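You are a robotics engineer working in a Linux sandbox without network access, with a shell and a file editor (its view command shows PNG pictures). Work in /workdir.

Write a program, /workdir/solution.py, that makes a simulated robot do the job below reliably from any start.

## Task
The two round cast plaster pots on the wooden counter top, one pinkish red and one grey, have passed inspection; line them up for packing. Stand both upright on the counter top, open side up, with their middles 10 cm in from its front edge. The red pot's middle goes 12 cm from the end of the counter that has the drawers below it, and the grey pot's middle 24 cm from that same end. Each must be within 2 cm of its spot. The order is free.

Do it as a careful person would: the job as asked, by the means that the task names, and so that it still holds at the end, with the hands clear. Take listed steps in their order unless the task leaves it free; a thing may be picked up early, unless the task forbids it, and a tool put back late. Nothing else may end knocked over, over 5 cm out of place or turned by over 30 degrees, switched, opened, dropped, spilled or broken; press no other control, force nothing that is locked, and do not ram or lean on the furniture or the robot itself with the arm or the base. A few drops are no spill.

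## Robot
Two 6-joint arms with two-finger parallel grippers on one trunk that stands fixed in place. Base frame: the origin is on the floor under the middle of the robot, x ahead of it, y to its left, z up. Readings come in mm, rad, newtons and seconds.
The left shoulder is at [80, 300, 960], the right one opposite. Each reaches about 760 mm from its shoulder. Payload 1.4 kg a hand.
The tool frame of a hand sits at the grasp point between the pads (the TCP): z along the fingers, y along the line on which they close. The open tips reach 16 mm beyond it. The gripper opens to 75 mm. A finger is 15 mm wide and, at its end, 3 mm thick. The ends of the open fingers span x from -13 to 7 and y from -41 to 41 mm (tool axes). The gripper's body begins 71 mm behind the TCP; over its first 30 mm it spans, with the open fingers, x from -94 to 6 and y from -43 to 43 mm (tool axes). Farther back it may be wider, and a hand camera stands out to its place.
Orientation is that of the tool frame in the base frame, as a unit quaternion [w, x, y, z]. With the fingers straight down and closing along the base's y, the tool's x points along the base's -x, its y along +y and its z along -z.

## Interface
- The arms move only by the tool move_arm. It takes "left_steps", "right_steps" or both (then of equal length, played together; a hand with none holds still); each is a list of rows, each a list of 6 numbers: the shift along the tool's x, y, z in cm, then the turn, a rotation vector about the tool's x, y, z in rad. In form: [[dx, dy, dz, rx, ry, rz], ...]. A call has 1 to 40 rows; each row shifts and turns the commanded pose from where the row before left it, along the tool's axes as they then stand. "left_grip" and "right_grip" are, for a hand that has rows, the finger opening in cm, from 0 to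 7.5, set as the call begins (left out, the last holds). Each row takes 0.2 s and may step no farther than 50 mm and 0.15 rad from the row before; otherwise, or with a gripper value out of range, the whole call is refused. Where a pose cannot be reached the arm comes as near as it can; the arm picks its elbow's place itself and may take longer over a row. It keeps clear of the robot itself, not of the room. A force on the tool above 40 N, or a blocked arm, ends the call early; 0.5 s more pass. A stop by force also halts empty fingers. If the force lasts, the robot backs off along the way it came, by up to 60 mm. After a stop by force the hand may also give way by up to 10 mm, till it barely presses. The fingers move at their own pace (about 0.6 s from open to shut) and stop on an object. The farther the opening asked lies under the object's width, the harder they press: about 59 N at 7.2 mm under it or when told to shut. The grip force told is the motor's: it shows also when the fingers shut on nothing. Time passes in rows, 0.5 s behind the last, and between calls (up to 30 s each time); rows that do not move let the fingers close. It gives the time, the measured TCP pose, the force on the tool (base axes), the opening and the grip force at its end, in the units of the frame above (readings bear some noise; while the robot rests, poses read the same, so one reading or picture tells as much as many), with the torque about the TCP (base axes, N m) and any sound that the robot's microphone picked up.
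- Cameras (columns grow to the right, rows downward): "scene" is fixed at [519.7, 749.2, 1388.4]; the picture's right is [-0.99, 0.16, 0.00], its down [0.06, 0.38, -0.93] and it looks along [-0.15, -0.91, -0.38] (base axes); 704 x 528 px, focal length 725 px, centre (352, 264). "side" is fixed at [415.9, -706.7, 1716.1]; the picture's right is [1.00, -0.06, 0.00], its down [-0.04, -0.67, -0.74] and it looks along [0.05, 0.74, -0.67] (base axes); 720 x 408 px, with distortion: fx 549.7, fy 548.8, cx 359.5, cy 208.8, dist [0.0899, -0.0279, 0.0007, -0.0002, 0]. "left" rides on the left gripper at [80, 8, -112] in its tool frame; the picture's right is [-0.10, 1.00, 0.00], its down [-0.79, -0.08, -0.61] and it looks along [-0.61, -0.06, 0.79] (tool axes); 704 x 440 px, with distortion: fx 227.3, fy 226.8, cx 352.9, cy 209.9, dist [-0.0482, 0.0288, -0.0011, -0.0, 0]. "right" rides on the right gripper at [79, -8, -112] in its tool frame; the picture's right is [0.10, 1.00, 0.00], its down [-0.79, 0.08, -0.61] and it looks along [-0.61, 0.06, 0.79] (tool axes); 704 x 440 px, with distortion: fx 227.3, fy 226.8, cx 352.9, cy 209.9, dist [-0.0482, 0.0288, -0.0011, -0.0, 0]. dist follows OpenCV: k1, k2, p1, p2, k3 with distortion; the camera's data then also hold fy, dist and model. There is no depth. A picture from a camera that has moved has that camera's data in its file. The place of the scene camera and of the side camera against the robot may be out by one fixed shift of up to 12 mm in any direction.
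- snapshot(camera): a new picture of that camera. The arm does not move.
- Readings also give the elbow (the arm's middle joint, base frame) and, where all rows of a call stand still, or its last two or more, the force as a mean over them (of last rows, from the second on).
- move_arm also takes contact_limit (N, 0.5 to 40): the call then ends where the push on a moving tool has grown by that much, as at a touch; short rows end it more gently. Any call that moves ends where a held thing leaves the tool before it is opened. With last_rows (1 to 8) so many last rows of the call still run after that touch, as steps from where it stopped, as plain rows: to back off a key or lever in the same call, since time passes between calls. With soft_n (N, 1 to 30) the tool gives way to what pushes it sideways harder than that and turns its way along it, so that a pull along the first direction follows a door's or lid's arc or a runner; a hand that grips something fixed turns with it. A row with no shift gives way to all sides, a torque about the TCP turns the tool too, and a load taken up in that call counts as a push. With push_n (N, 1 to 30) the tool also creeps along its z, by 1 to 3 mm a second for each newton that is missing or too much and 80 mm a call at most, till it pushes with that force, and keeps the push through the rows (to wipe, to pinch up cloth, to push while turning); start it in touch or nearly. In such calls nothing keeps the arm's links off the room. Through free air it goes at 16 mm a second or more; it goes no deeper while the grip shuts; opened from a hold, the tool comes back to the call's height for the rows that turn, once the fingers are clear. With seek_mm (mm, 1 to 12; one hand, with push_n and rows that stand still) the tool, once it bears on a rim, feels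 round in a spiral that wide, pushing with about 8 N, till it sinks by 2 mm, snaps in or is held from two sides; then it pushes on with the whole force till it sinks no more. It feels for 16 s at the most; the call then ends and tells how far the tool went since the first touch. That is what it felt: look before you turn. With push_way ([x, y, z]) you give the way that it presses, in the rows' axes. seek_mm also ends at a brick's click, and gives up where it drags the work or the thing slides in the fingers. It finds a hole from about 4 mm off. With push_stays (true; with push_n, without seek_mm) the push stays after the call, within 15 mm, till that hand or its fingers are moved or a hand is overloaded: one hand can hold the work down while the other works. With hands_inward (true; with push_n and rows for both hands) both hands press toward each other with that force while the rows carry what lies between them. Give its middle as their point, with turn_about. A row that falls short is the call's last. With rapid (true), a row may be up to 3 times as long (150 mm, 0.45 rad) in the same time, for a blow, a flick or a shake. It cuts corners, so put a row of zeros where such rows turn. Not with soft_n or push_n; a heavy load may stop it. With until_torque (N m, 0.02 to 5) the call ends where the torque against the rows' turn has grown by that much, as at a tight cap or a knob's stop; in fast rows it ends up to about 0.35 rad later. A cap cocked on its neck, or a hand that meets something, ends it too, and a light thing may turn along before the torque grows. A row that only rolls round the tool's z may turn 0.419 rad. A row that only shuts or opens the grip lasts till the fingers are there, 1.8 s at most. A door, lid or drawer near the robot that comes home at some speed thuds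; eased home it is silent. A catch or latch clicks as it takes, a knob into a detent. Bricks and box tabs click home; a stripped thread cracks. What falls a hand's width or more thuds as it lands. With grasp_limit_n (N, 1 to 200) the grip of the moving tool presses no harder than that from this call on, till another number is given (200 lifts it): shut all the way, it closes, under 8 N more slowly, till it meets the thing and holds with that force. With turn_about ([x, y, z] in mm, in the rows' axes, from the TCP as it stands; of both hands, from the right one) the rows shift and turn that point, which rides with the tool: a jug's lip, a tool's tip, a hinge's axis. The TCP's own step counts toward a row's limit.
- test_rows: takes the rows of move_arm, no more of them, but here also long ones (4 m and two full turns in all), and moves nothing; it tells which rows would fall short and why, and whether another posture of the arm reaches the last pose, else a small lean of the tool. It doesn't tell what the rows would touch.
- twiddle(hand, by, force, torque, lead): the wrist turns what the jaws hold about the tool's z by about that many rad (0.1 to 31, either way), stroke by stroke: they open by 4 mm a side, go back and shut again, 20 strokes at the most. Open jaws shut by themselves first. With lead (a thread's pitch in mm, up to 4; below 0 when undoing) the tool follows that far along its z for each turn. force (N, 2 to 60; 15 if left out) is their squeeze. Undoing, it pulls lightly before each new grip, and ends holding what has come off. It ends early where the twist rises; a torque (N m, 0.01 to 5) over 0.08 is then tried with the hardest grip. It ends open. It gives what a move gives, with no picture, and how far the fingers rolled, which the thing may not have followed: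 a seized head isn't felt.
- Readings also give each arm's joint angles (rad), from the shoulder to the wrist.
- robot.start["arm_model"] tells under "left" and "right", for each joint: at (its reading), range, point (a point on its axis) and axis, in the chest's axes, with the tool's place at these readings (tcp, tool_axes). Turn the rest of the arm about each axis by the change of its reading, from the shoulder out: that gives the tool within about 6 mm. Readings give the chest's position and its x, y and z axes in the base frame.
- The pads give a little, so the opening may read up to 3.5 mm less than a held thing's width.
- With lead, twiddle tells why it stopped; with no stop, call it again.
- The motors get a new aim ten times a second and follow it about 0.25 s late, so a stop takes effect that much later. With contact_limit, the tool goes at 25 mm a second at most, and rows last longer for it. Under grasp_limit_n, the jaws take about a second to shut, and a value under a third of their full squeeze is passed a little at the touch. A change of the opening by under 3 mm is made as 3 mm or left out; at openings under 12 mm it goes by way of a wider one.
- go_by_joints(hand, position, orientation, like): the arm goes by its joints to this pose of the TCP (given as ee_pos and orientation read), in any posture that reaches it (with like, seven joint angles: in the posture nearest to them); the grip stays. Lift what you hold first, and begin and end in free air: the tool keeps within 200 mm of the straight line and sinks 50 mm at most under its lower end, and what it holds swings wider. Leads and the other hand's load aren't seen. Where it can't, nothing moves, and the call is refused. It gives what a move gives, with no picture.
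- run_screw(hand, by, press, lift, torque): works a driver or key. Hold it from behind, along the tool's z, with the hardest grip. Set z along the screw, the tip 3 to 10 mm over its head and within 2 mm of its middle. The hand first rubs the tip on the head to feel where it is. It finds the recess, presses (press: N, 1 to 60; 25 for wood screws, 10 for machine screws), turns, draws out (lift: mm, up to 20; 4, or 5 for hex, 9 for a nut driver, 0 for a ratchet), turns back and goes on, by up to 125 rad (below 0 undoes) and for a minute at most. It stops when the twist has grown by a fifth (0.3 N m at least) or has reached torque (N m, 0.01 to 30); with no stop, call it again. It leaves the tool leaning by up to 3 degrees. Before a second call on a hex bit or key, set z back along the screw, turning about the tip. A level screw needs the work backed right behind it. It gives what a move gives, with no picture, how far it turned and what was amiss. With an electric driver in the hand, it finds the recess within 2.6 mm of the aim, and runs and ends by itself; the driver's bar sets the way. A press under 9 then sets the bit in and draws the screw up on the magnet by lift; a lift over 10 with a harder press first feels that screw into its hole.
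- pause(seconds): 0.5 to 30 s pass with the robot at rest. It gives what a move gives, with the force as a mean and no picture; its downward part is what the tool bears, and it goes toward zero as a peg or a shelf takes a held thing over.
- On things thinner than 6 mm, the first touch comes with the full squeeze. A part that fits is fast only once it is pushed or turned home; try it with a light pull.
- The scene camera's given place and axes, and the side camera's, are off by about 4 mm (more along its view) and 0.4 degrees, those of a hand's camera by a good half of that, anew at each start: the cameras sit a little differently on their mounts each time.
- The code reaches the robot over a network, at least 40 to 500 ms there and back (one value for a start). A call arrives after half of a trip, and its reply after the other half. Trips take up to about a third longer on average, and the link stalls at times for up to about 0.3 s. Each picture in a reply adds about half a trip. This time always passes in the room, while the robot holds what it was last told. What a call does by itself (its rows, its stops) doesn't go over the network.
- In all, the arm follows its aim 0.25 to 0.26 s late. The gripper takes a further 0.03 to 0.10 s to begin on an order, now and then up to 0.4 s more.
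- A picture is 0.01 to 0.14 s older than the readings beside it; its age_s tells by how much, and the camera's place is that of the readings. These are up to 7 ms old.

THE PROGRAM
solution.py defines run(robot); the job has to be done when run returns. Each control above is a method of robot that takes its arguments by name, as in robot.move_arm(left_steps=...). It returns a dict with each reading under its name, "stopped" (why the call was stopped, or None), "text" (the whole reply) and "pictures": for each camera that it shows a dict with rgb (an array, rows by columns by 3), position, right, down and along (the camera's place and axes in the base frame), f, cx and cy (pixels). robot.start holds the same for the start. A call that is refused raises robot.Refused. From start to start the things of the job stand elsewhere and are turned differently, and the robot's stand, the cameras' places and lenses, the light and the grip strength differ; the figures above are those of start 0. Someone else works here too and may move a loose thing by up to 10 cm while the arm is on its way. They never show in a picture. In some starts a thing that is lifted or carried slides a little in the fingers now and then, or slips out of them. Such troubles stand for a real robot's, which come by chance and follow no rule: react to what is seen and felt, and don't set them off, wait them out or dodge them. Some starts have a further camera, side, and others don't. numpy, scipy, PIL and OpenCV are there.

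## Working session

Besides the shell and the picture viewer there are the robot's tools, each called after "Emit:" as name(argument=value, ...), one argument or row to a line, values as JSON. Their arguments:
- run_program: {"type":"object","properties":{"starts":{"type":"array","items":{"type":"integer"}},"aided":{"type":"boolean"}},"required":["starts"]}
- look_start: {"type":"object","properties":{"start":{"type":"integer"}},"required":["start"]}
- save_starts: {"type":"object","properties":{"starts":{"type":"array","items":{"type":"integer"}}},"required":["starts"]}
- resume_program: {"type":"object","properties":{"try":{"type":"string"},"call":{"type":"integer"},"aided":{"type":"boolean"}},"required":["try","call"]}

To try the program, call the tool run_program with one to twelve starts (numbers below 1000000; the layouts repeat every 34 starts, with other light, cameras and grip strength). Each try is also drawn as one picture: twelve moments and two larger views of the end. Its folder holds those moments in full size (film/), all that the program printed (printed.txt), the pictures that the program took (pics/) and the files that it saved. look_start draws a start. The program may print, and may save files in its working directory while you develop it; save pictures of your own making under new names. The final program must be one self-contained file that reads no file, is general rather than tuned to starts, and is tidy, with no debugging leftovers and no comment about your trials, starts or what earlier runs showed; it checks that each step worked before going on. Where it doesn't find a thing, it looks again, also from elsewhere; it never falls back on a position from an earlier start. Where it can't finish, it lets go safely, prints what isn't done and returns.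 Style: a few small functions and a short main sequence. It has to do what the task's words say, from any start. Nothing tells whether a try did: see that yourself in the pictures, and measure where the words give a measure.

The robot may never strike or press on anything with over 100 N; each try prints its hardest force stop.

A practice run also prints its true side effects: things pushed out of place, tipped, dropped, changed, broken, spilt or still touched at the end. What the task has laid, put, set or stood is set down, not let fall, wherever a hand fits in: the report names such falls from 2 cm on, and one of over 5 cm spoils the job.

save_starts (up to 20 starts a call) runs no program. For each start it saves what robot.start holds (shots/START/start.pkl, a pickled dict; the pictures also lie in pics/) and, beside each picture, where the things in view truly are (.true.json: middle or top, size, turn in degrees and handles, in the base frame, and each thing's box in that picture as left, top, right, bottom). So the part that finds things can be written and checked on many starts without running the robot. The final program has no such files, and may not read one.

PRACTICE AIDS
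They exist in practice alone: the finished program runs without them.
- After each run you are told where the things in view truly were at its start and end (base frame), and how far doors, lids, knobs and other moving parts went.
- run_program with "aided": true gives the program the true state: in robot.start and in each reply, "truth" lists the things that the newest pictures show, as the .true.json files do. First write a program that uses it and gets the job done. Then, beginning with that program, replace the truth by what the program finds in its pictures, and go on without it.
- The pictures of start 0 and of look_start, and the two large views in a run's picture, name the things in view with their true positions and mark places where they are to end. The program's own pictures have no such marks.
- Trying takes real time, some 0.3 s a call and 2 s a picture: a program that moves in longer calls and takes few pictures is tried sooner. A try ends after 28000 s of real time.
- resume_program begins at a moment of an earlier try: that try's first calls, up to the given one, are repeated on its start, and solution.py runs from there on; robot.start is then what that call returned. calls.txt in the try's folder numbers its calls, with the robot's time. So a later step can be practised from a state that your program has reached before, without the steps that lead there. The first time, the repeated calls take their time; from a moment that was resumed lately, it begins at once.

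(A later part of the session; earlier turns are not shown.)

Emit:
run_program(
  starts=[204,211,217,218,219,225,226,229,230,231,233,234],
)

```text
start 204: the program ran to its end; ended at 253 s after 94 calls; force stops 0; side effects: none; picture: runs/011_start204/film.png
truly, at the start (base frame, mm): candle pot middle [636.0, 90.0, 937.0], turned 27.0 degrees; candle pot middle [674.0, -140.0, 937.0], turned 6.0 degrees; box lid middle [490.0, -350.0, 1007.0], turned -82.0 degrees; gift box middle [490.0, -350.0, 958.0], turned -82.0 degrees; left hot plate heat dial middle [443.0, -735.0, 953.0], turned to 210.0 degrees (shut 210.0, open 0.0); saucepan middle [523.0, -688.0, 1062.0], turned 145.0 degrees
truly, at the end (base frame, mm): candle pot middle [433.0, 178.0, 937.0], turned 29.0 degrees; candle pot middle [433.0, 62.0, 937.0], turned 47.0 degrees; box lid middle [490.0, -350.0, 1007.0], turned -82.0 degrees; gift box middle [490.0, -350.0, 958.0], turned -82.0 degrees; left hot plate heat dial middle [443.0, -735.0, 953.0], turned to 210.0 degrees (shut 210.0, open 0.0)
truly, parts that move: left hot plate heat dial turns from 210 (shut) to 0 (open) degrees: 210 at the start, 210 to 210 on the way, 210 at the end; top stock counter drawer slides from 0 (shut) to 475 (open) mm: 0 at the start, 0 to 0 on the way, 0 at the end; second stock counter drawer slides from 0 (shut) to 475 (open) mm: 0 at the start, 0 to 0 on the way, 0 at the end

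start 211: the program ran to its end; ended at 317 s after 139 calls; force stops 0; side effects: none; picture: runs/011_start211/film.png
truly, at the start (base frame, mm): candle pot middle [659.0, 11.0, 937.0], turned -96.0 degrees; candle pot middle [574.0, -214.0, 937.0], turned 3.0 degrees; gift box middle [540.0, -400.0, 958.0], turned -82.0 degrees; box lid middle [540.0, -400.0, 1007.0], turned -82.0 degrees; top stock counter drawer middle [627.0, -79.0, 778.0], slid to 0.0 (shut 0.0, open 475.0)
truly, at the end (base frame, mm): candle pot middle [481.0, 124.0, 937.0], turned -79.0 degrees; candle pot middle [487.0, 3.0, 937.0], turned 16.0 degrees; box lid middle [540.0, -400.0, 1007.0], turned -82.0 degrees; gift box middle [540.0, -400.0, 958.0], turned -82.0 degrees
truly, parts that move: top stock counter drawer slides from 0 (shut) to 475 (open) mm: 0 at the start, 0 to 0 on the way, 0 at the end; second stock counter drawer slides from 0 (shut) to 475 (open) mm: 0 at the start, 0 to 0 on the way, 0 at the end; double wall unit light button slides from 0 (shut) to 2 (open) mm: -0 at the start, -0 to -0 on the way, -0 at the end

start 217: the program ran to its end; ended at 232 s after 96 calls; force stops 0; side effects: none; picture: runs/011_start217/film.png
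truly, at the start (base frame, mm): candle pot middle [578.0, 54.0, 937.0], turned -154.0 degrees; candle pot middle [702.0, -161.0, 937.0], turned 172.0 degrees; gift box middle [540.0, -350.0, 958.0], turned -82.0 degrees; box lid middle [540.0, -350.0, 1007.0], turned -82.0 degrees; top stock counter drawer middle [627.0, -29.0, 778.0], slid to 0.0 (shut 0.0, open 475.0)
truly, at the end (base frame, mm): candle pot middle [488.0, 179.0, 937.0], turned -144.0 degrees; candle pot middle [484.0, 53.0, 937.0], turned -174.0 degrees; box lid middle [540.0, -350.0, 1007.0], turned -82.0 degrees; gift box middle [540.0, -350.0, 958.0], turned -82.0 degrees; left hot plate heat dial middle [493.0, -735.0, 953.0], turned to 210.0 degrees (shut 210.0, open 0.0)
truly, parts that move: top stock counter drawer slides from 0 (shut) to 475 (open) mm: 0 at the start, 0 to 0 on the way, 0 at the end; second stock counter drawer slides from 0 (shut) to 475 (open) mm: 0 at the start, 0 to 0 on the way, 0 at the end; left hot plate heat dial turns from 210 (shut) to 0 (open) degrees: 210 at the start, 210 to 210 on the way, 210 at the end

start 218: the program ran to its end; ended at 367 s after 159 calls; force stops 0; side effects: none; picture: runs/011_start218/film.png
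truly, at the start (base frame, mm): candle pot middle [641.0, -47.0, 937.0], turned -96.0 degrees; candle pot middle [467.0, -109.0, 937.0], turned -89.0 degrees; gift box middle [540.0, -400.0, 958.0], turned -82.0 degrees; box lid middle [540.0, -400.0, 1007.0], turned -82.0 degrees; top stock counter drawer middle [627.0, -79.0, 778.0], slid to 0.0 (shut 0.0, open 475.0)
truly, at the end (base frame, mm): candle pot middle [485.0, 128.0, 937.0], turned -88.0 degrees; candle pot middle [485.0, 6.0, 937.0], turned -99.0 degrees; box lid middle [540.0, -400.0, 1007.0], turned -82.0 degrees; gift box middle [540.0, -400.0, 958.0], turned -82.0 degrees
truly, parts that move: top stock counter drawer slides from 0 (shut) to 475 (open) mm: 0 at the start, 0 to 0 on the way, 0 at the end; second stock counter drawer slides from 0 (shut) to 475 (open) mm: 0 at the start, 0 to 0 on the way, 0 at the end; double wall unit light button slides from 0 (shut) to 2 (open) mm: -0 at the start, -0 to -0 on the way, -0 at the end

start 219: the program ran to its end; ended at 196 s after 84 calls; force stops 0; side effects: none; picture: runs/011_start219/film.png
truly, at the start (base frame, mm): candle pot middle [602.0, 115.0, 937.0], turned 125.0 degrees; candle pot middle [457.0, -76.0, 937.0], turned 95.0 degrees; box lid middle [490.0, -300.0, 1007.0], turned -82.0 degrees; left hot plate heat dial middle [443.0, -685.0, 953.0], turned to 210.0 degrees (shut 210.0, open 0.0); gift box middle [490.0, -300.0, 958.0], turned -82.0 degrees; saucepan middle [523.0, -638.0, 1062.0], turned 145.0 degrees
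truly, at the end (base frame, mm): candle pot middle [439.0, 226.0, 937.0], turned 127.0 degrees; candle pot middle [431.0, 105.0, 937.0], turned 95.0 degrees; box lid middle [490.0, -300.0, 1007.0], turned -82.0 degrees; gift box middle [490.0, -300.0, 958.0], turned -82.0 degrees; left hot plate heat dial middle [443.0, -685.0, 953.0], turned to 210.0 degrees (shut 210.0, open 0.0); saucepan middle [523.0, -638.0, 1062.0], turned 145.0 degrees
truly, parts that move: left hot plate heat dial turns from 210 (shut) to 0 (open) degrees: 210 at the start, 210 to 210 on the way, 210 at the end; top stock counter drawer slides from 0 (shut) to 475 (open) mm: 0 at the start, 0 to 0 on the way, 0 at the end; second stock counter drawer slides from 0 (shut) to 475 (open) mm: 0 at the start, 0 to 0 on the way, 0 at the end

start 225: the program ran to its end; ended at 318 s after 139 calls; force stops 0; side effects: none; picture: runs/011_start225/film.png
truly, at the start (base frame, mm): candle pot middle [579.0, 111.0, 937.0], turned -137.0 degrees; candle pot middle [615.0, -126.0, 937.0], turned 10.0 degrees; box lid middle [490.0, -350.0, 1007.0], turned -82.0 degrees; gift box middle [490.0, -350.0, 958.0], turned -82.0 degrees; left hot plate heat dial middle [443.0, -735.0, 953.0], turned to 210.0 degrees (shut 210.0, open 0.0); saucepan middle [523.0, -688.0, 1062.0], turned 145.0 degrees
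truly, at the end (base frame, mm): candle pot middle [431.0, 176.0, 937.0], turned -160.0 degrees; candle pot middle [440.0, 60.0, 937.0], turned 32.0 degrees; box lid middle [490.0, -350.0, 1007.0], turned -82.0 degrees; gift box middle [490.0, -350.0, 958.0], turned -82.0 degrees; left hot plate heat dial middle [443.0, -735.0, 953.0], turned to 210.0 degrees (shut 210.0, open 0.0)
truly, parts that move: left hot plate heat dial turns from 210 (shut) to 0 (open) degrees: 210 at the start, 210 to 210 on the way, 210 at the end; top stock counter drawer slides from 0 (shut) to 475 (open) mm: 0 at the start, 0 to 0 on the way, 0 at the end; second stock counter drawer slides from 0 (shut) to 475 (open) mm: 0 at the start, 0 to 0 on the way, 0 at the end

start 226: the program ran to its end; ended at 245 s after 116 calls; force stops 0; side effects: none; picture: runs/011_start226/film.png
truly, at the start (base frame, mm): candle pot middle [548.0, 11.0, 937.0], turned -94.0 degrees; candle pot middle [611.0, -199.0, 937.0], turned 54.0 degrees; box lid middle [490.0, -350.0, 1007.0], turned -82.0 degrees; gift box middle [490.0, -350.0, 958.0], turned -82.0 degrees; left hot plate heat dial middle [443.0, -735.0, 953.0], turned to 210.0 degrees (shut 210.0, open 0.0); saucepan middle [523.0, -688.0, 1062.0], turned 145.0 degrees
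truly, at the end (base frame, mm): candle pot middle [435.0, 175.0, 937.0], turned -79.0 degrees; candle pot middle [432.0, 55.0, 937.0], turned 90.0 degrees; box lid middle [490.0, -350.0, 1007.0], turned -82.0 degrees; gift box middle [490.0, -350.0, 958.0], turned -82.0 degrees; left hot plate heat dial middle [443.0, -735.0, 953.0], turned to 210.0 degrees (shut 210.0, open 0.0)
truly, parts that move: left hot plate heat dial turns from 210 (shut) to 0 (open) degrees: 210 at the start, 210 to 210 on the way, 210 at the end; top stock counter drawer slides from 0 (shut) to 475 (open) mm: 0 at the start, 0 to 0 on the way, 0 at the end; second stock counter drawer slides from 0 (shut) to 475 (open) mm: 0 at the start, 0 to 0 on the way, 0 at the end

start 229: the program ran to its end; ended at 190 s after 78 calls; force stops 0; side effects: none; picture: runs/011_start229/film.png
truly, at the start (base frame, mm): candle pot middle [581.0, -12.0, 937.0], turned 174.0 degrees; candle pot middle [602.0, -169.0, 937.0], turned -140.0 degrees; gift box middle [540.0, -350.0, 958.0], turned -82.0 degrees; box lid middle [540.0, -350.0, 1007.0], turned -82.0 degrees; top stock counter drawer middle [627.0, -29.0, 778.0], slid to 0.0 (shut 0.0, open 475.0)
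truly, at the end (base frame, mm): candle pot middle [479.0, 179.0, 937.0], turned -175.0 degrees; candle pot middle [476.0, 68.0, 937.0], turned -117.0 degrees; box lid middle [540.0, -350.0, 1007.0], turned -82.0 degrees; gift box middle [540.0, -350.0, 958.0], turned -82.0 degrees; left hot plate heat dial middle [493.0, -735.0, 953.0], turned to 210.0 degrees (shut 210.0, open 0.0)
truly, parts that move: top stock counter drawer slides from 0 (shut) to 475 (open) mm: 0 at the start, 0 to 0 on the way, 0 at the end; second stock counter drawer slides from 0 (shut) to 475 (open) mm: 0 at the start, 0 to 0 on the way, 0 at the end; left hot plate heat dial turns from 210 (shut) to 0 (open) degrees: 210 at the start, 210 to 210 on the way, 210 at the end

start 230: the program ran to its end; ended at 273 s after 116 calls; force stops 0; side effects: none; picture: runs/011_start230/film.png
truly, at the start (base frame, mm): candle pot middle [610.0, -13.0, 937.0], turned -9.0 degrees; candle pot middle [646.0, -209.0, 937.0], turned 10.0 degrees; box lid middle [490.0, -350.0, 1007.0], turned -82.0 degrees; gift box middle [490.0, -350.0, 958.0], turned -82.0 degrees; left hot plate heat dial middle [443.0, -735.0, 953.0], turned to 210.0 degrees (shut 210.0, open 0.0); saucepan middle [523.0, -688.0, 1062.0], turned 145.0 degrees
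truly, at the end (base frame, mm): candle pot middle [432.0, 177.0, 937.0], turned 6.0 degrees; candle pot middle [429.0, 56.0, 937.0], turned 48.0 degrees; box lid middle [490.0, -350.0, 1007.0], turned -82.0 degrees; gift box middle [490.0, -350.0, 958.0], turned -82.0 degrees; left hot plate heat dial middle [443.0, -735.0, 953.0], turned to 210.0 degrees (shut 210.0, open 0.0)
truly, parts that move: left hot plate heat dial turns from 210 (shut) to 0 (open) degrees: 210 at the start, 210 to 210 on the way, 210 at the end; top stock counter drawer slides from 0 (shut) to 475 (open) mm: 0 at the start, 0 to 0 on the way, 0 at the end; second stock counter drawer slides from 0 (shut) to 475 (open) mm: 0 at the start, 0 to 0 on the way, 0 at the end

start 231: the program ran to its end; ended at 297 s after 124 calls; force stops 0; side effects: none; picture: runs/011_start231/film.png
truly, at the start (base frame, mm): candle pot middle [569.0, -6.0, 937.0], turned 91.0 degrees; candle pot middle [510.0, -127.0, 937.0], turned 24.0 degrees; gift box middle [540.0, -400.0, 958.0], turned -82.0 degrees; box lid middle [540.0, -400.0, 1007.0], turned -82.0 degrees; top stock counter drawer middle [627.0, -79.0, 778.0], slid to 0.0 (shut 0.0, open 475.0)
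truly, at the end (base frame, mm): candle pot middle [485.0, 125.0, 937.0], turned 97.0 degrees; candle pot middle [481.0, 2.0, 937.0], turned 31.0 degrees; box lid middle [540.0, -400.0, 1007.0], turned -82.0 degrees; gift box middle [540.0, -400.0, 958.0], turned -82.0 degrees
truly, parts that move: top stock counter drawer slides from 0 (shut) to 475 (open) mm: 0 at the start, 0 to 0 on the way, 0 at the end; second stock counter drawer slides from 0 (shut) to 475 (open) mm: 0 at the start, 0 to 0 on the way, 0 at the end

start 233: the program ran to its end; ended at 208 s after 90 calls; force stops 0; side effects: none; picture: runs/011_start233/film.png
truly, at the start (base frame, mm): candle pot middle [650.0, 72.0, 937.0], turned -179.0 degrees; candle pot middle [528.0, 16.0, 937.0], turned 170.0 degrees; gift box middle [540.0, -300.0, 958.0], turned -82.0 degrees; box lid middle [540.0, -300.0, 1007.0], turned -82.0 degrees; left hot plate heat dial middle [493.0, -685.0, 953.0], turned to 210.0 degrees (shut 210.0, open 0.0); top stock counter drawer middle [627.0, 21.0, 778.0], slid to 0.0 (shut 0.0, open 475.0)
truly, at the end (base frame, mm): candle pot middle [483.0, 226.0, 937.0], turned -159.0 degrees; candle pot middle [485.0, 103.0, 937.0], turned 174.0 degrees; box lid middle [540.0, -300.0, 1007.0], turned -82.0 degrees; gift box middle [540.0, -300.0, 958.0], turned -82.0 degrees; left hot plate heat dial middle [493.0, -685.0, 953.0], turned to 210.0 degrees (shut 210.0, open 0.0)
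truly, parts that move: left hot plate heat dial turns from 210 (shut) to 0 (open) degrees: 210 at the start, 210 to 210 on the way, 210 at the end; top stock counter drawer slides from 0 (shut) to 475 (open) mm: 0 at the start, 0 to 0 on the way, 0 at the end; second stock counter drawer slides from 0 (shut) to 475 (open) mm: 0 at the start, 0 to 0 on the way, 0 at the end

start 234: the program ran to its end; ended at 236 s after 84 calls; force stops 0; side effects: none; picture: runs/011_start234/film.png
truly, at the start (base frame, mm): candle pot middle [575.0, 10.0, 937.0], turned -6.0 degrees; candle pot middle [715.0, -101.0, 937.0], turned -93.0 degrees; gift box middle [540.0, -350.0, 958.0], turned -82.0 degrees; box lid middle [540.0, -350.0, 1007.0], turned -82.0 degrees; top stock counter drawer middle [627.0, -29.0, 778.0], slid to 0.0 (shut 0.0, open 475.0)
truly, at the end (base frame, mm): candle pot middle [481.0, 179.0, 937.0], turned 9.0 degrees; candle pot middle [487.0, 59.0, 937.0], turned -72.0 degrees; box lid middle [540.0, -350.0, 1007.0], turned -82.0 degrees; gift box middle [540.0, -350.0, 958.0], turned -82.0 degrees; left hot plate heat dial middle [493.0, -735.0, 953.0], turned to 210.0 degrees (shut 210.0, open 0.0)
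truly, parts that move: top stock counter drawer slides from 0 (shut) to 475 (open) mm: 0 at the start, 0 to 0 on the way, 0 at the end; second stock counter drawer slides from 0 (shut) to 475 (open) mm: 0 at the start, 0 to 0 on the way, 0 at the end; left hot plate heat dial turns from 210 (shut) to 0 (open) degrees: 210 at the start, 210 to 210 on the way, 210 at the end
```

```bash
cd /workdir; wc -c runs/011_*/printed.txt; cat runs/011_*/printed.txt | sort | uniq -c; grep -hv "move_arm$\|snapshot$" runs/011_*/calls.txt | head; ls runs/011_start218 runs/011_start218/pics | head -40
```

```text
0 runs/011_start204/printed.txt
0 runs/011_start211/printed.txt
0 runs/011_start217/printed.txt
0 runs/011_start218/printed.txt
0 runs/011_start219/printed.txt
0 runs/011_start225/printed.txt
0 runs/011_start226/printed.txt
0 runs/011_start229/printed.txt
0 runs/011_start230/printed.txt
0 runs/011_start231/printed.txt
0 runs/011_start233/printed.txt
0 runs/011_start234/printed.txt
0 total
runs/011_start218:
calls.txt
film
film.png
pics
printed.txt
solution.py

runs/011_start218/pics:
000_left.json
000_left.png
000_right.json
000_right.png
000_scene.json
000_scene.png
000_side.json
000_side.png
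009_left.json
009_left.png
011_left.json
011_left.png
015_left.json
015_left.png
021_left.json
021_left.png
024_left.json
024_left.png
040_left.json
040_left.png
044_left.json
044_left.png
048_left.json
048_left.png
050_left.json
050_left.png
065_left.json
065_left.png
072_right.json
072_right.png
075_right.json
```

View /workdir/runs/011_start218/film.png

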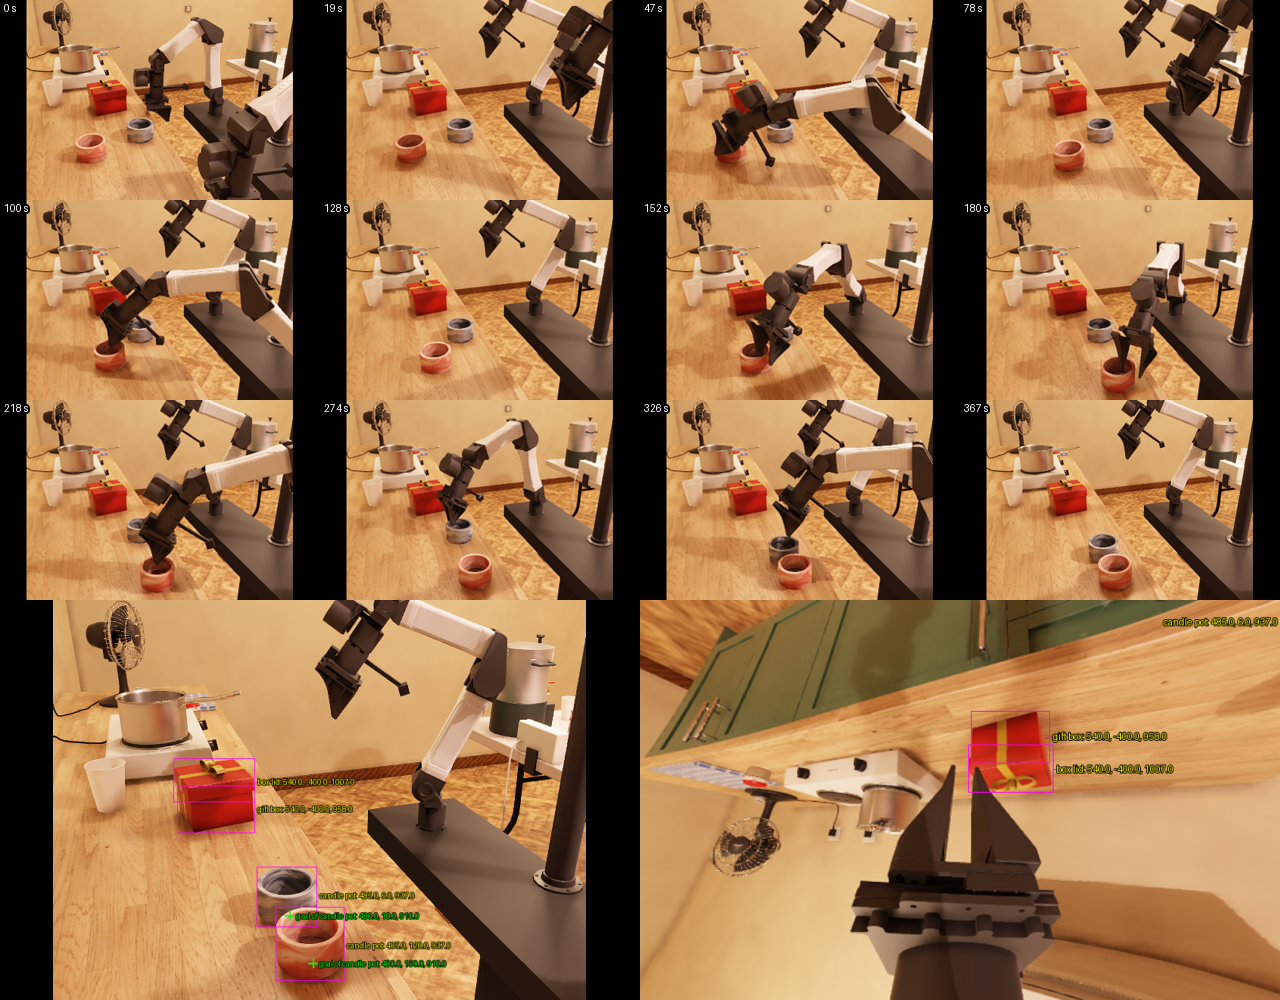

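Emit:
run_program(
  starts=[3403,3405,3406,3410,3418,3419,3401,3402,3404,3408,3409,3411],
)

```text
start 3403: the program ran to its end; ended at 458 s after 187 calls; force stops 0; side effects: none; picture: runs/012_start3403/film.png
truly, at the start (base frame, mm): candle pot middle [750.0, -127.0, 937.0], turned 61.0 degrees; candle pot middle [547.0, -116.0, 937.0], turned 166.0 degrees; gift box middle [540.0, -400.0, 958.0], turned -82.0 degrees; box lid middle [540.0, -400.0, 1007.0], turned -82.0 degrees; top stock counter drawer middle [627.0, -79.0, 778.0], slid to 0.0 (shut 0.0, open 475.0)
truly, at the end (base frame, mm): candle pot middle [477.0, 122.0, 937.0], turned 93.0 degrees; candle pot middle [481.0, 1.0, 937.0], turned -178.0 degrees; box lid middle [540.0, -400.0, 1007.0], turned -82.0 degrees; gift box middle [540.0, -400.0, 958.0], turned -82.0 degrees
truly, parts that move: top stock counter drawer slides from 0 (shut) to 475 (open) mm: 0 at the start, 0 to 0 on the way, 0 at the end; second stock counter drawer slides from 0 (shut) to 475 (open) mm: 0 at the start, 0 to 0 on the way, 0 at the end

start 3405: the program ran to its end; ended at 224 s after 90 calls; force stops 0; side effects: none; picture: runs/012_start3405/film.png
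truly, at the start (base frame, mm): candle pot middle [709.0, 49.0, 937.0], turned -135.0 degrees; candle pot middle [525.0, -114.0, 937.0], turned -11.0 degrees; gift box middle [540.0, -350.0, 958.0], turned -82.0 degrees; box lid middle [540.0, -350.0, 1007.0], turned -82.0 degrees; top stock counter drawer middle [627.0, -29.0, 778.0], slid to 0.0 (shut 0.0, open 475.0)
truly, at the end (base frame, mm): candle pot middle [482.0, 178.0, 937.0], turned -134.0 degrees; candle pot middle [486.0, 53.0, 937.0], turned -5.0 degrees; box lid middle [540.0, -350.0, 1007.0], turned -82.0 degrees; gift box middle [540.0, -350.0, 958.0], turned -82.0 degrees; left hot plate heat dial middle [493.0, -735.0, 953.0], turned to 210.0 degrees (shut 210.0, open 0.0)
truly, parts that move: top stock counter drawer slides from 0 (shut) to 475 (open) mm: 0 at the start, 0 to 0 on the way, 0 at the end; second stock counter drawer slides from 0 (shut) to 475 (open) mm: 0 at the start, 0 to 0 on the way, 0 at the end; left hot plate heat dial turns from 210 (shut) to 0 (open) degrees: 210 at the start, 210 to 210 on the way, 210 at the end

start 3406: the program ran to its end; ended at 265 s after 107 calls; force stops 0; side effects: none; picture: runs/012_start3406/film.png
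truly, at the start (base frame, mm): candle pot middle [735.0, 70.0, 937.0], turned 65.0 degrees; candle pot middle [555.0, -112.0, 937.0], turned -81.0 degrees; gift box middle [640.0, -350.0, 958.0], turned -82.0 degrees; box lid middle [640.0, -350.0, 1007.0], turned -82.0 degrees; top stock counter drawer middle [727.0, -29.0, 778.0], slid to 0.0 (shut 0.0, open 475.0)
truly, at the end (base frame, mm): candle pot middle [579.0, 177.0, 937.0], turned 59.0 degrees; candle pot middle [579.0, 55.0, 937.0], turned -73.0 degrees; box lid middle [640.0, -350.0, 1007.0], turned -82.0 degrees; gift box middle [640.0, -350.0, 958.0], turned -82.0 degrees
truly, parts that move: top stock counter drawer slides from 0 (shut) to 475 (open) mm: 0 at the start, 0 to 0 on the way, 0 at the end; second stock counter drawer slides from 0 (shut) to 475 (open) mm: 0 at the start, 0 to 0 on the way, 0 at the end; double wall unit light button slides from 0 (shut) to 2 (open) mm: -0 at the start, -0 to -0 on the way, -0 at the end

start 3410: the program ran to its end; ended at 291 s after 110 calls; force stops 0; side effects: none; picture: runs/012_start3410/film.png
truly, at the start (base frame, mm): candle pot middle [739.0, 115.0, 937.0], turned -59.0 degrees; candle pot middle [432.0, -124.0, 937.0], turned -90.0 degrees; box lid middle [490.0, -300.0, 1007.0], turned -82.0 degrees; gift box middle [490.0, -300.0, 958.0], turned -82.0 degrees; left hot plate heat dial middle [443.0, -685.0, 953.0], turned to 210.0 degrees (shut 210.0, open 0.0); saucepan middle [523.0, -638.0, 1062.0], turned 145.0 degrees
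truly, at the end (base frame, mm): candle pot middle [430.0, 224.0, 937.0], turned -52.0 degrees; candle pot middle [431.0, 117.0, 937.0], turned -73.0 degrees; box lid middle [490.0, -300.0, 1007.0], turned -82.0 degrees; gift box middle [490.0, -300.0, 958.0], turned -82.0 degrees; left hot plate heat dial middle [443.0, -685.0, 953.0], turned to 210.0 degrees (shut 210.0, open 0.0); saucepan middle [523.0, -638.0, 1062.0], turned 145.0 degrees
truly, parts that move: left hot plate heat dial turns from 210 (shut) to 0 (open) degrees: 210 at the start, 210 to 210 on the way, 210 at the end; top stock counter drawer slides from 0 (shut) to 475 (open) mm: 0 at the start, 0 to 0 on the way, 0 at the end; second stock counter drawer slides from 0 (shut) to 475 (open) mm: 0 at the start, 0 to 0 on the way, 0 at the end

start 3418: the program ran to its end; ended at 366 s after 152 calls; force stops 0; side effects: none; picture: runs/012_start3418/film.png
truly, at the start (base frame, mm): candle pot middle [735.0, -115.0, 937.0], turned 67.0 degrees; candle pot middle [610.0, -109.0, 937.0], turned -83.0 degrees; gift box middle [540.0, -350.0, 958.0], turned -82.0 degrees; box lid middle [540.0, -350.0, 1007.0], turned -82.0 degrees; top stock counter drawer middle [627.0, -29.0, 778.0], slid to 0.0 (shut 0.0, open 475.0)
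truly, at the end (base frame, mm): candle pot middle [487.0, 173.0, 937.0], turned 88.0 degrees; candle pot middle [485.0, 52.0, 937.0], turned -68.0 degrees; box lid middle [540.0, -350.0, 1007.0], turned -82.0 degrees; gift box middle [540.0, -350.0, 958.0], turned -82.0 degrees; left hot plate heat dial middle [493.0, -735.0, 953.0], turned to 210.0 degrees (shut 210.0, open 0.0)
truly, parts that move: top stock counter drawer slides from 0 (shut) to 475 (open) mm: 0 at the start, 0 to 0 on the way, 0 at the end; left hot plate heat dial turns from 210 (shut) to 0 (open) degrees: 210 at the start, 210 to 210 on the way, 210 at the end; second stock counter drawer slides from 0 (shut) to 475 (open) mm: 0 at the start, 0 to 0 on the way, 0 at the end

start 3419: the program ran to its end; ended at 458 s after 188 calls; force stops 0; side effects: none; picture: runs/012_start3419/film.png
truly, at the start (base frame, mm): candle pot middle [692.0, 8.0, 937.0], turned -169.0 degrees; candle pot middle [625.0, -171.0, 937.0], turned 130.0 degrees; gift box middle [540.0, -350.0, 958.0], turned -82.0 degrees; box lid middle [540.0, -350.0, 1007.0], turned -82.0 degrees; top stock counter drawer middle [627.0, -29.0, 778.0], slid to 0.0 (shut 0.0, open 475.0)
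truly, at the end (base frame, mm): candle pot middle [490.0, 175.0, 937.0], turned -173.0 degrees; candle pot middle [487.0, 52.0, 937.0], turned 134.0 degrees; box lid middle [540.0, -350.0, 1007.0], turned -82.0 degrees; gift box middle [540.0, -350.0, 958.0], turned -82.0 degrees; left hot plate heat dial middle [493.0, -735.0, 953.0], turned to 210.0 degrees (shut 210.0, open 0.0)
truly, parts that move: top stock counter drawer slides from 0 (shut) to 475 (open) mm: 0 at the start, 0 to 0 on the way, 0 at the end; left hot plate heat dial turns from 210 (shut) to 0 (open) degrees: 210 at the start, 210 to 210 on the way, 210 at the end; second stock counter drawer slides from 0 (shut) to 475 (open) mm: 0 at the start, 0 to 0 on the way, 0 at the end; double wall unit light button slides from 0 (shut) to 2 (open) mm: -0 at the start, -0 to -0 on the way, -0 at the end

start 3401: the program ran to its end; ended at 149 s after 58 calls; force stops 0; side effects: none; picture: runs/012_start3401/film.png
truly, at the start (base frame, mm): candle pot middle [601.0, 75.0, 937.0], turned -176.0 degrees; candle pot middle [446.0, -35.0, 937.0], turned -52.0 degrees; box lid middle [490.0, -350.0, 1007.0], turned -82.0 degrees; gift box middle [490.0, -350.0, 958.0], turned -82.0 degrees; left hot plate heat dial middle [443.0, -735.0, 953.0], turned to 210.0 degrees (shut 210.0, open 0.0); saucepan middle [523.0, -688.0, 1062.0], turned 145.0 degrees
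truly, at the end (base frame, mm): candle pot middle [439.0, 176.0, 937.0], turned -178.0 degrees; candle pot middle [439.0, 55.0, 937.0], turned -48.0 degrees; box lid middle [490.0, -350.0, 1007.0], turned -82.0 degrees; gift box middle [490.0, -350.0, 958.0], turned -82.0 degrees; left hot plate heat dial middle [443.0, -735.0, 953.0], turned to 210.0 degrees (shut 210.0, open 0.0)
truly, parts that move: left hot plate heat dial turns from 210 (shut) to 0 (open) degrees: 210 at the start, 210 to 210 on the way, 210 at the end; top stock counter drawer slides from 0 (shut) to 475 (open) mm: 0 at the start, 0 to 0 on the way, 0 at the end; double wall unit light button slides from 0 (shut) to 2 (open) mm: -0 at the start, -0 to -0 on the way, -0 at the end; second stock counter drawer slides from 0 (shut) to 475 (open) mm: 0 at the start, 0 to 0 on the way, 0 at the end

start 3402: the program ran to its end; ended at 168 s after 64 calls; force stops 0; side effects: none; picture: runs/012_start3402/film.png
truly, at the start (base frame, mm): candle pot middle [663.0, -118.0, 937.0], turned 74.0 degrees; candle pot middle [485.0, -172.0, 937.0], turned 156.0 degrees; gift box middle [540.0, -350.0, 958.0], turned -82.0 degrees; box lid middle [540.0, -350.0, 1007.0], turned -82.0 degrees; top stock counter drawer middle [627.0, -29.0, 778.0], slid to 0.0 (shut 0.0, open 475.0)
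truly, at the end (base frame, mm): candle pot middle [488.0, 179.0, 937.0], turned 110.0 degrees; candle pot middle [479.0, 59.0, 937.0], turned -179.0 degrees; box lid middle [540.0, -350.0, 1007.0], turned -82.0 degrees; gift box middle [540.0, -350.0, 958.0], turned -82.0 degrees; left hot plate heat dial middle [493.0, -735.0, 953.0], turned to 210.0 degrees (shut 210.0, open 0.0)
truly, parts that move: top stock counter drawer slides from 0 (shut) to 475 (open) mm: 0 at the start, 0 to 0 on the way, 0 at the end; left hot plate heat dial turns from 210 (shut) to 0 (open) degrees: 210 at the start, 210 to 210 on the way, 210 at the end; second stock counter drawer slides from 0 (shut) to 475 (open) mm: 0 at the start, 0 to 0 on the way, 0 at the end

start 3404: the program ran to its end; ended at 176 s after 66 calls; force stops 0; side effects: none; picture: runs/012_start3404/film.png
truly, at the start (base frame, mm): candle pot middle [653.0, -5.0, 937.0], turned -66.0 degrees; candle pot middle [463.0, -83.0, 937.0], turned 175.0 degrees; box lid middle [490.0, -350.0, 1007.0], turned -82.0 degrees; gift box middle [490.0, -350.0, 958.0], turned -82.0 degrees; left hot plate heat dial middle [443.0, -735.0, 953.0], turned to 210.0 degrees (shut 210.0, open 0.0); saucepan middle [523.0, -688.0, 1062.0], turned 145.0 degrees
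truly, at the end (base frame, mm): candle pot middle [432.0, 174.0, 937.0], turned -66.0 degrees; candle pot middle [437.0, 59.0, 937.0], turned -168.0 degrees; box lid middle [490.0, -350.0, 1007.0], turned -82.0 degrees; gift box middle [490.0, -350.0, 958.0], turned -82.0 degrees; left hot plate heat dial middle [443.0, -735.0, 953.0], turned to 210.0 degrees (shut 210.0, open 0.0)
truly, parts that move: left hot plate heat dial turns from 210 (shut) to 0 (open) degrees: 210 at the start, 210 to 210 on the way, 210 at the end; top stock counter drawer slides from 0 (shut) to 475 (open) mm: 0 at the start, 0 to 0 on the way, 0 at the end; second stock counter drawer slides from 0 (shut) to 475 (open) mm: 0 at the start, 0 to 0 on the way, 0 at the end

start 3408: the program ran to its end; ended at 175 s after 70 calls; force stops 0; side effects: none; picture: runs/012_start3408/film.png
truly, at the start (base frame, mm): candle pot middle [641.0, -47.0, 937.0], turned 29.0 degrees; candle pot middle [501.0, -180.0, 937.0], turned -95.0 degrees; gift box middle [540.0, -450.0, 958.0], turned -82.0 degrees; box lid middle [540.0, -450.0, 1007.0], turned -82.0 degrees; top stock counter drawer middle [627.0, -129.0, 778.0], slid to 0.0 (shut 0.0, open 475.0); second stock counter drawer middle [627.0, -129.0, 634.0], slid to 0.0 (shut 0.0, open 475.0)
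truly, at the end (base frame, mm): candle pot middle [478.0, 87.0, 937.0], turned 53.0 degrees; candle pot middle [483.0, -38.0, 937.0], turned -84.0 degrees; box lid middle [540.0, -450.0, 1007.0], turned -82.0 degrees; gift box middle [540.0, -450.0, 958.0], turned -82.0 degrees
truly, parts that move: top stock counter drawer slides from 0 (shut) to 475 (open) mm: 0 at the start, 0 to 0 on the way, 0 at the end; second stock counter drawer slides from 0 (shut) to 475 (open) mm: 0 at the start, 0 to 0 on the way, 0 at the end

start 3409: the program ran to its end; ended at 225 s after 87 calls; force stops 0; side effects: none; picture: runs/012_start3409/film.png
truly, at the start (base frame, mm): candle pot middle [662.0, 55.0, 937.0], turned 80.0 degrees; candle pot middle [467.0, -106.0, 937.0], turned 159.0 degrees; gift box middle [540.0, -300.0, 958.0], turned -82.0 degrees; box lid middle [540.0, -300.0, 1007.0], turned -82.0 degrees; left hot plate heat dial middle [493.0, -685.0, 953.0], turned to 210.0 degrees (shut 210.0, open 0.0); top stock counter drawer middle [627.0, 21.0, 778.0], slid to 0.0 (shut 0.0, open 475.0)
truly, at the end (base frame, mm): candle pot middle [489.0, 228.0, 937.0], turned 61.0 degrees; candle pot middle [487.0, 106.0, 937.0], turned 169.0 degrees; box lid middle [540.0, -300.0, 1007.0], turned -82.0 degrees; gift box middle [540.0, -300.0, 958.0], turned -82.0 degrees; left hot plate heat dial middle [493.0, -685.0, 953.0], turned to 210.0 degrees (shut 210.0, open 0.0)
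truly, parts that move: left hot plate heat dial turns from 210 (shut) to 0 (open) degrees: 210 at the start, 210 to 210 on the way, 210 at the end; top stock counter drawer slides from 0 (shut) to 475 (open) mm: 0 at the start, 0 to 0 on the way, 0 at the end; second stock counter drawer slides from 0 (shut) to 475 (open) mm: 0 at the start, 0 to 0 on the way, 0 at the end

start 3411: the program ran to its end; ended at 181 s after 72 calls; force stops 0; side effects: none; picture: runs/012_start3411/film.png
truly, at the start (base frame, mm): candle pot middle [675.0, -52.0, 937.0], turned 106.0 degrees; candle pot middle [634.0, -231.0, 937.0], turned -86.0 degrees; box lid middle [490.0, -350.0, 1007.0], turned -82.0 degrees; gift box middle [490.0, -350.0, 958.0], turned -82.0 degrees; left hot plate heat dial middle [443.0, -735.0, 953.0], turned to 210.0 degrees (shut 210.0, open 0.0); saucepan middle [523.0, -688.0, 1062.0], turned 145.0 degrees
truly, at the end (base frame, mm): candle pot middle [439.0, 178.0, 937.0], turned 149.0 degrees; candle pot middle [439.0, 57.0, 937.0], turned -47.0 degrees; box lid middle [490.0, -350.0, 1007.0], turned -82.0 degrees; gift box middle [490.0, -350.0, 958.0], turned -82.0 degrees; left hot plate heat dial middle [443.0, -735.0, 953.0], turned to 210.0 degrees (shut 210.0, open 0.0)
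truly, parts that move: left hot plate heat dial turns from 210 (shut) to 0 (open) degrees: 210 at the start, 210 to 210 on the way, 210 at the end; top stock counter drawer slides from 0 (shut) to 475 (open) mm: 0 at the start, 0 to 0 on the way, 0 at the end; second stock counter drawer slides from 0 (shut) to 475 (open) mm: 0 at the start, 0 to 0 on the way, 0 at the end
```

```bash
cd /workdir; cmp solution.py runs/012_start3403/solution.py && cmp solution.py runs/011_start204/solution.py && echo same; wc -c runs/012_*/printed.txt | tail -1; cat runs/012_start3403/pics/0*_left.json | head -40
```

```text
same
0 total
{"position": [225.8, 307.6, 996.4], "right": [0.107, 0.9943, 0.0065], "down": [0.7847, -0.0884, 0.6134], "along": [0.6105, -0.0606, -0.7897], "f": 227.3, "cx": 352.9, "cy": 209.9, "fy": 226.8, "dist": [-0.0482, 0.0288, -0.0011, -0.0, 0], "model": "radial", "age_s": 0.038}{"position": [123.2, 194.7, 1176.2], "right": [0.2242, 0.9738, 0.0375], "down": [0.3873, -0.1244, 0.9135], "along": [0.8943, -0.1904, -0.405], "f": 227.3, "cx": 352.9, "cy": 209.9, "fy": 226.8, "dist": [-0.0482, 0.0288, -0.0011, -0.0, 0], "model": "radial", "age_s": 0.027}{"position": [181.6, 204.7, 1176.8], "right": [0.1756, 0.9845, 0.0094], "down": [0.4036, -0.0806, 0.9114], "along": [0.898, -0.1562, -0.4115], "f": 227.3, "cx": 352.9, "cy": 209.9, "fy": 226.8, "dist": [-0.0482, 0.0288, -0.0011, -0.0, 0], "model": "radial", "age_s": 0.032}{"position": [181.6, 205.0, 1173.1], "right": [0.1807, 0.9835, 0.0066], "down": [0.3924, -0.0782, 0.9165], "along": [0.9019, -0.1631, -0.4], "f": 227.3, "cx": 352.9, "cy": 209.9, "fy": 226.8, "dist": [-0.0482, 0.0288, -0.0011, -0.0, 0], "model": "radial", "age_s": 0.049}{"position": [181.9, 202.9, 1174.2], "right": [0.1826, 0.9832, 0.0096], "down": [0.3833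, -0.0802, 0.9201], "along": [0.9053, -0.1644, -0.3915], "f": 227.3, "cx": 352.9, "cy": 209.9, "fy": 226.8, "dist": [-0.0482, 0.0288, -0.0011, -0.0, 0], "model": "radial", "age_s": 0.026}
```

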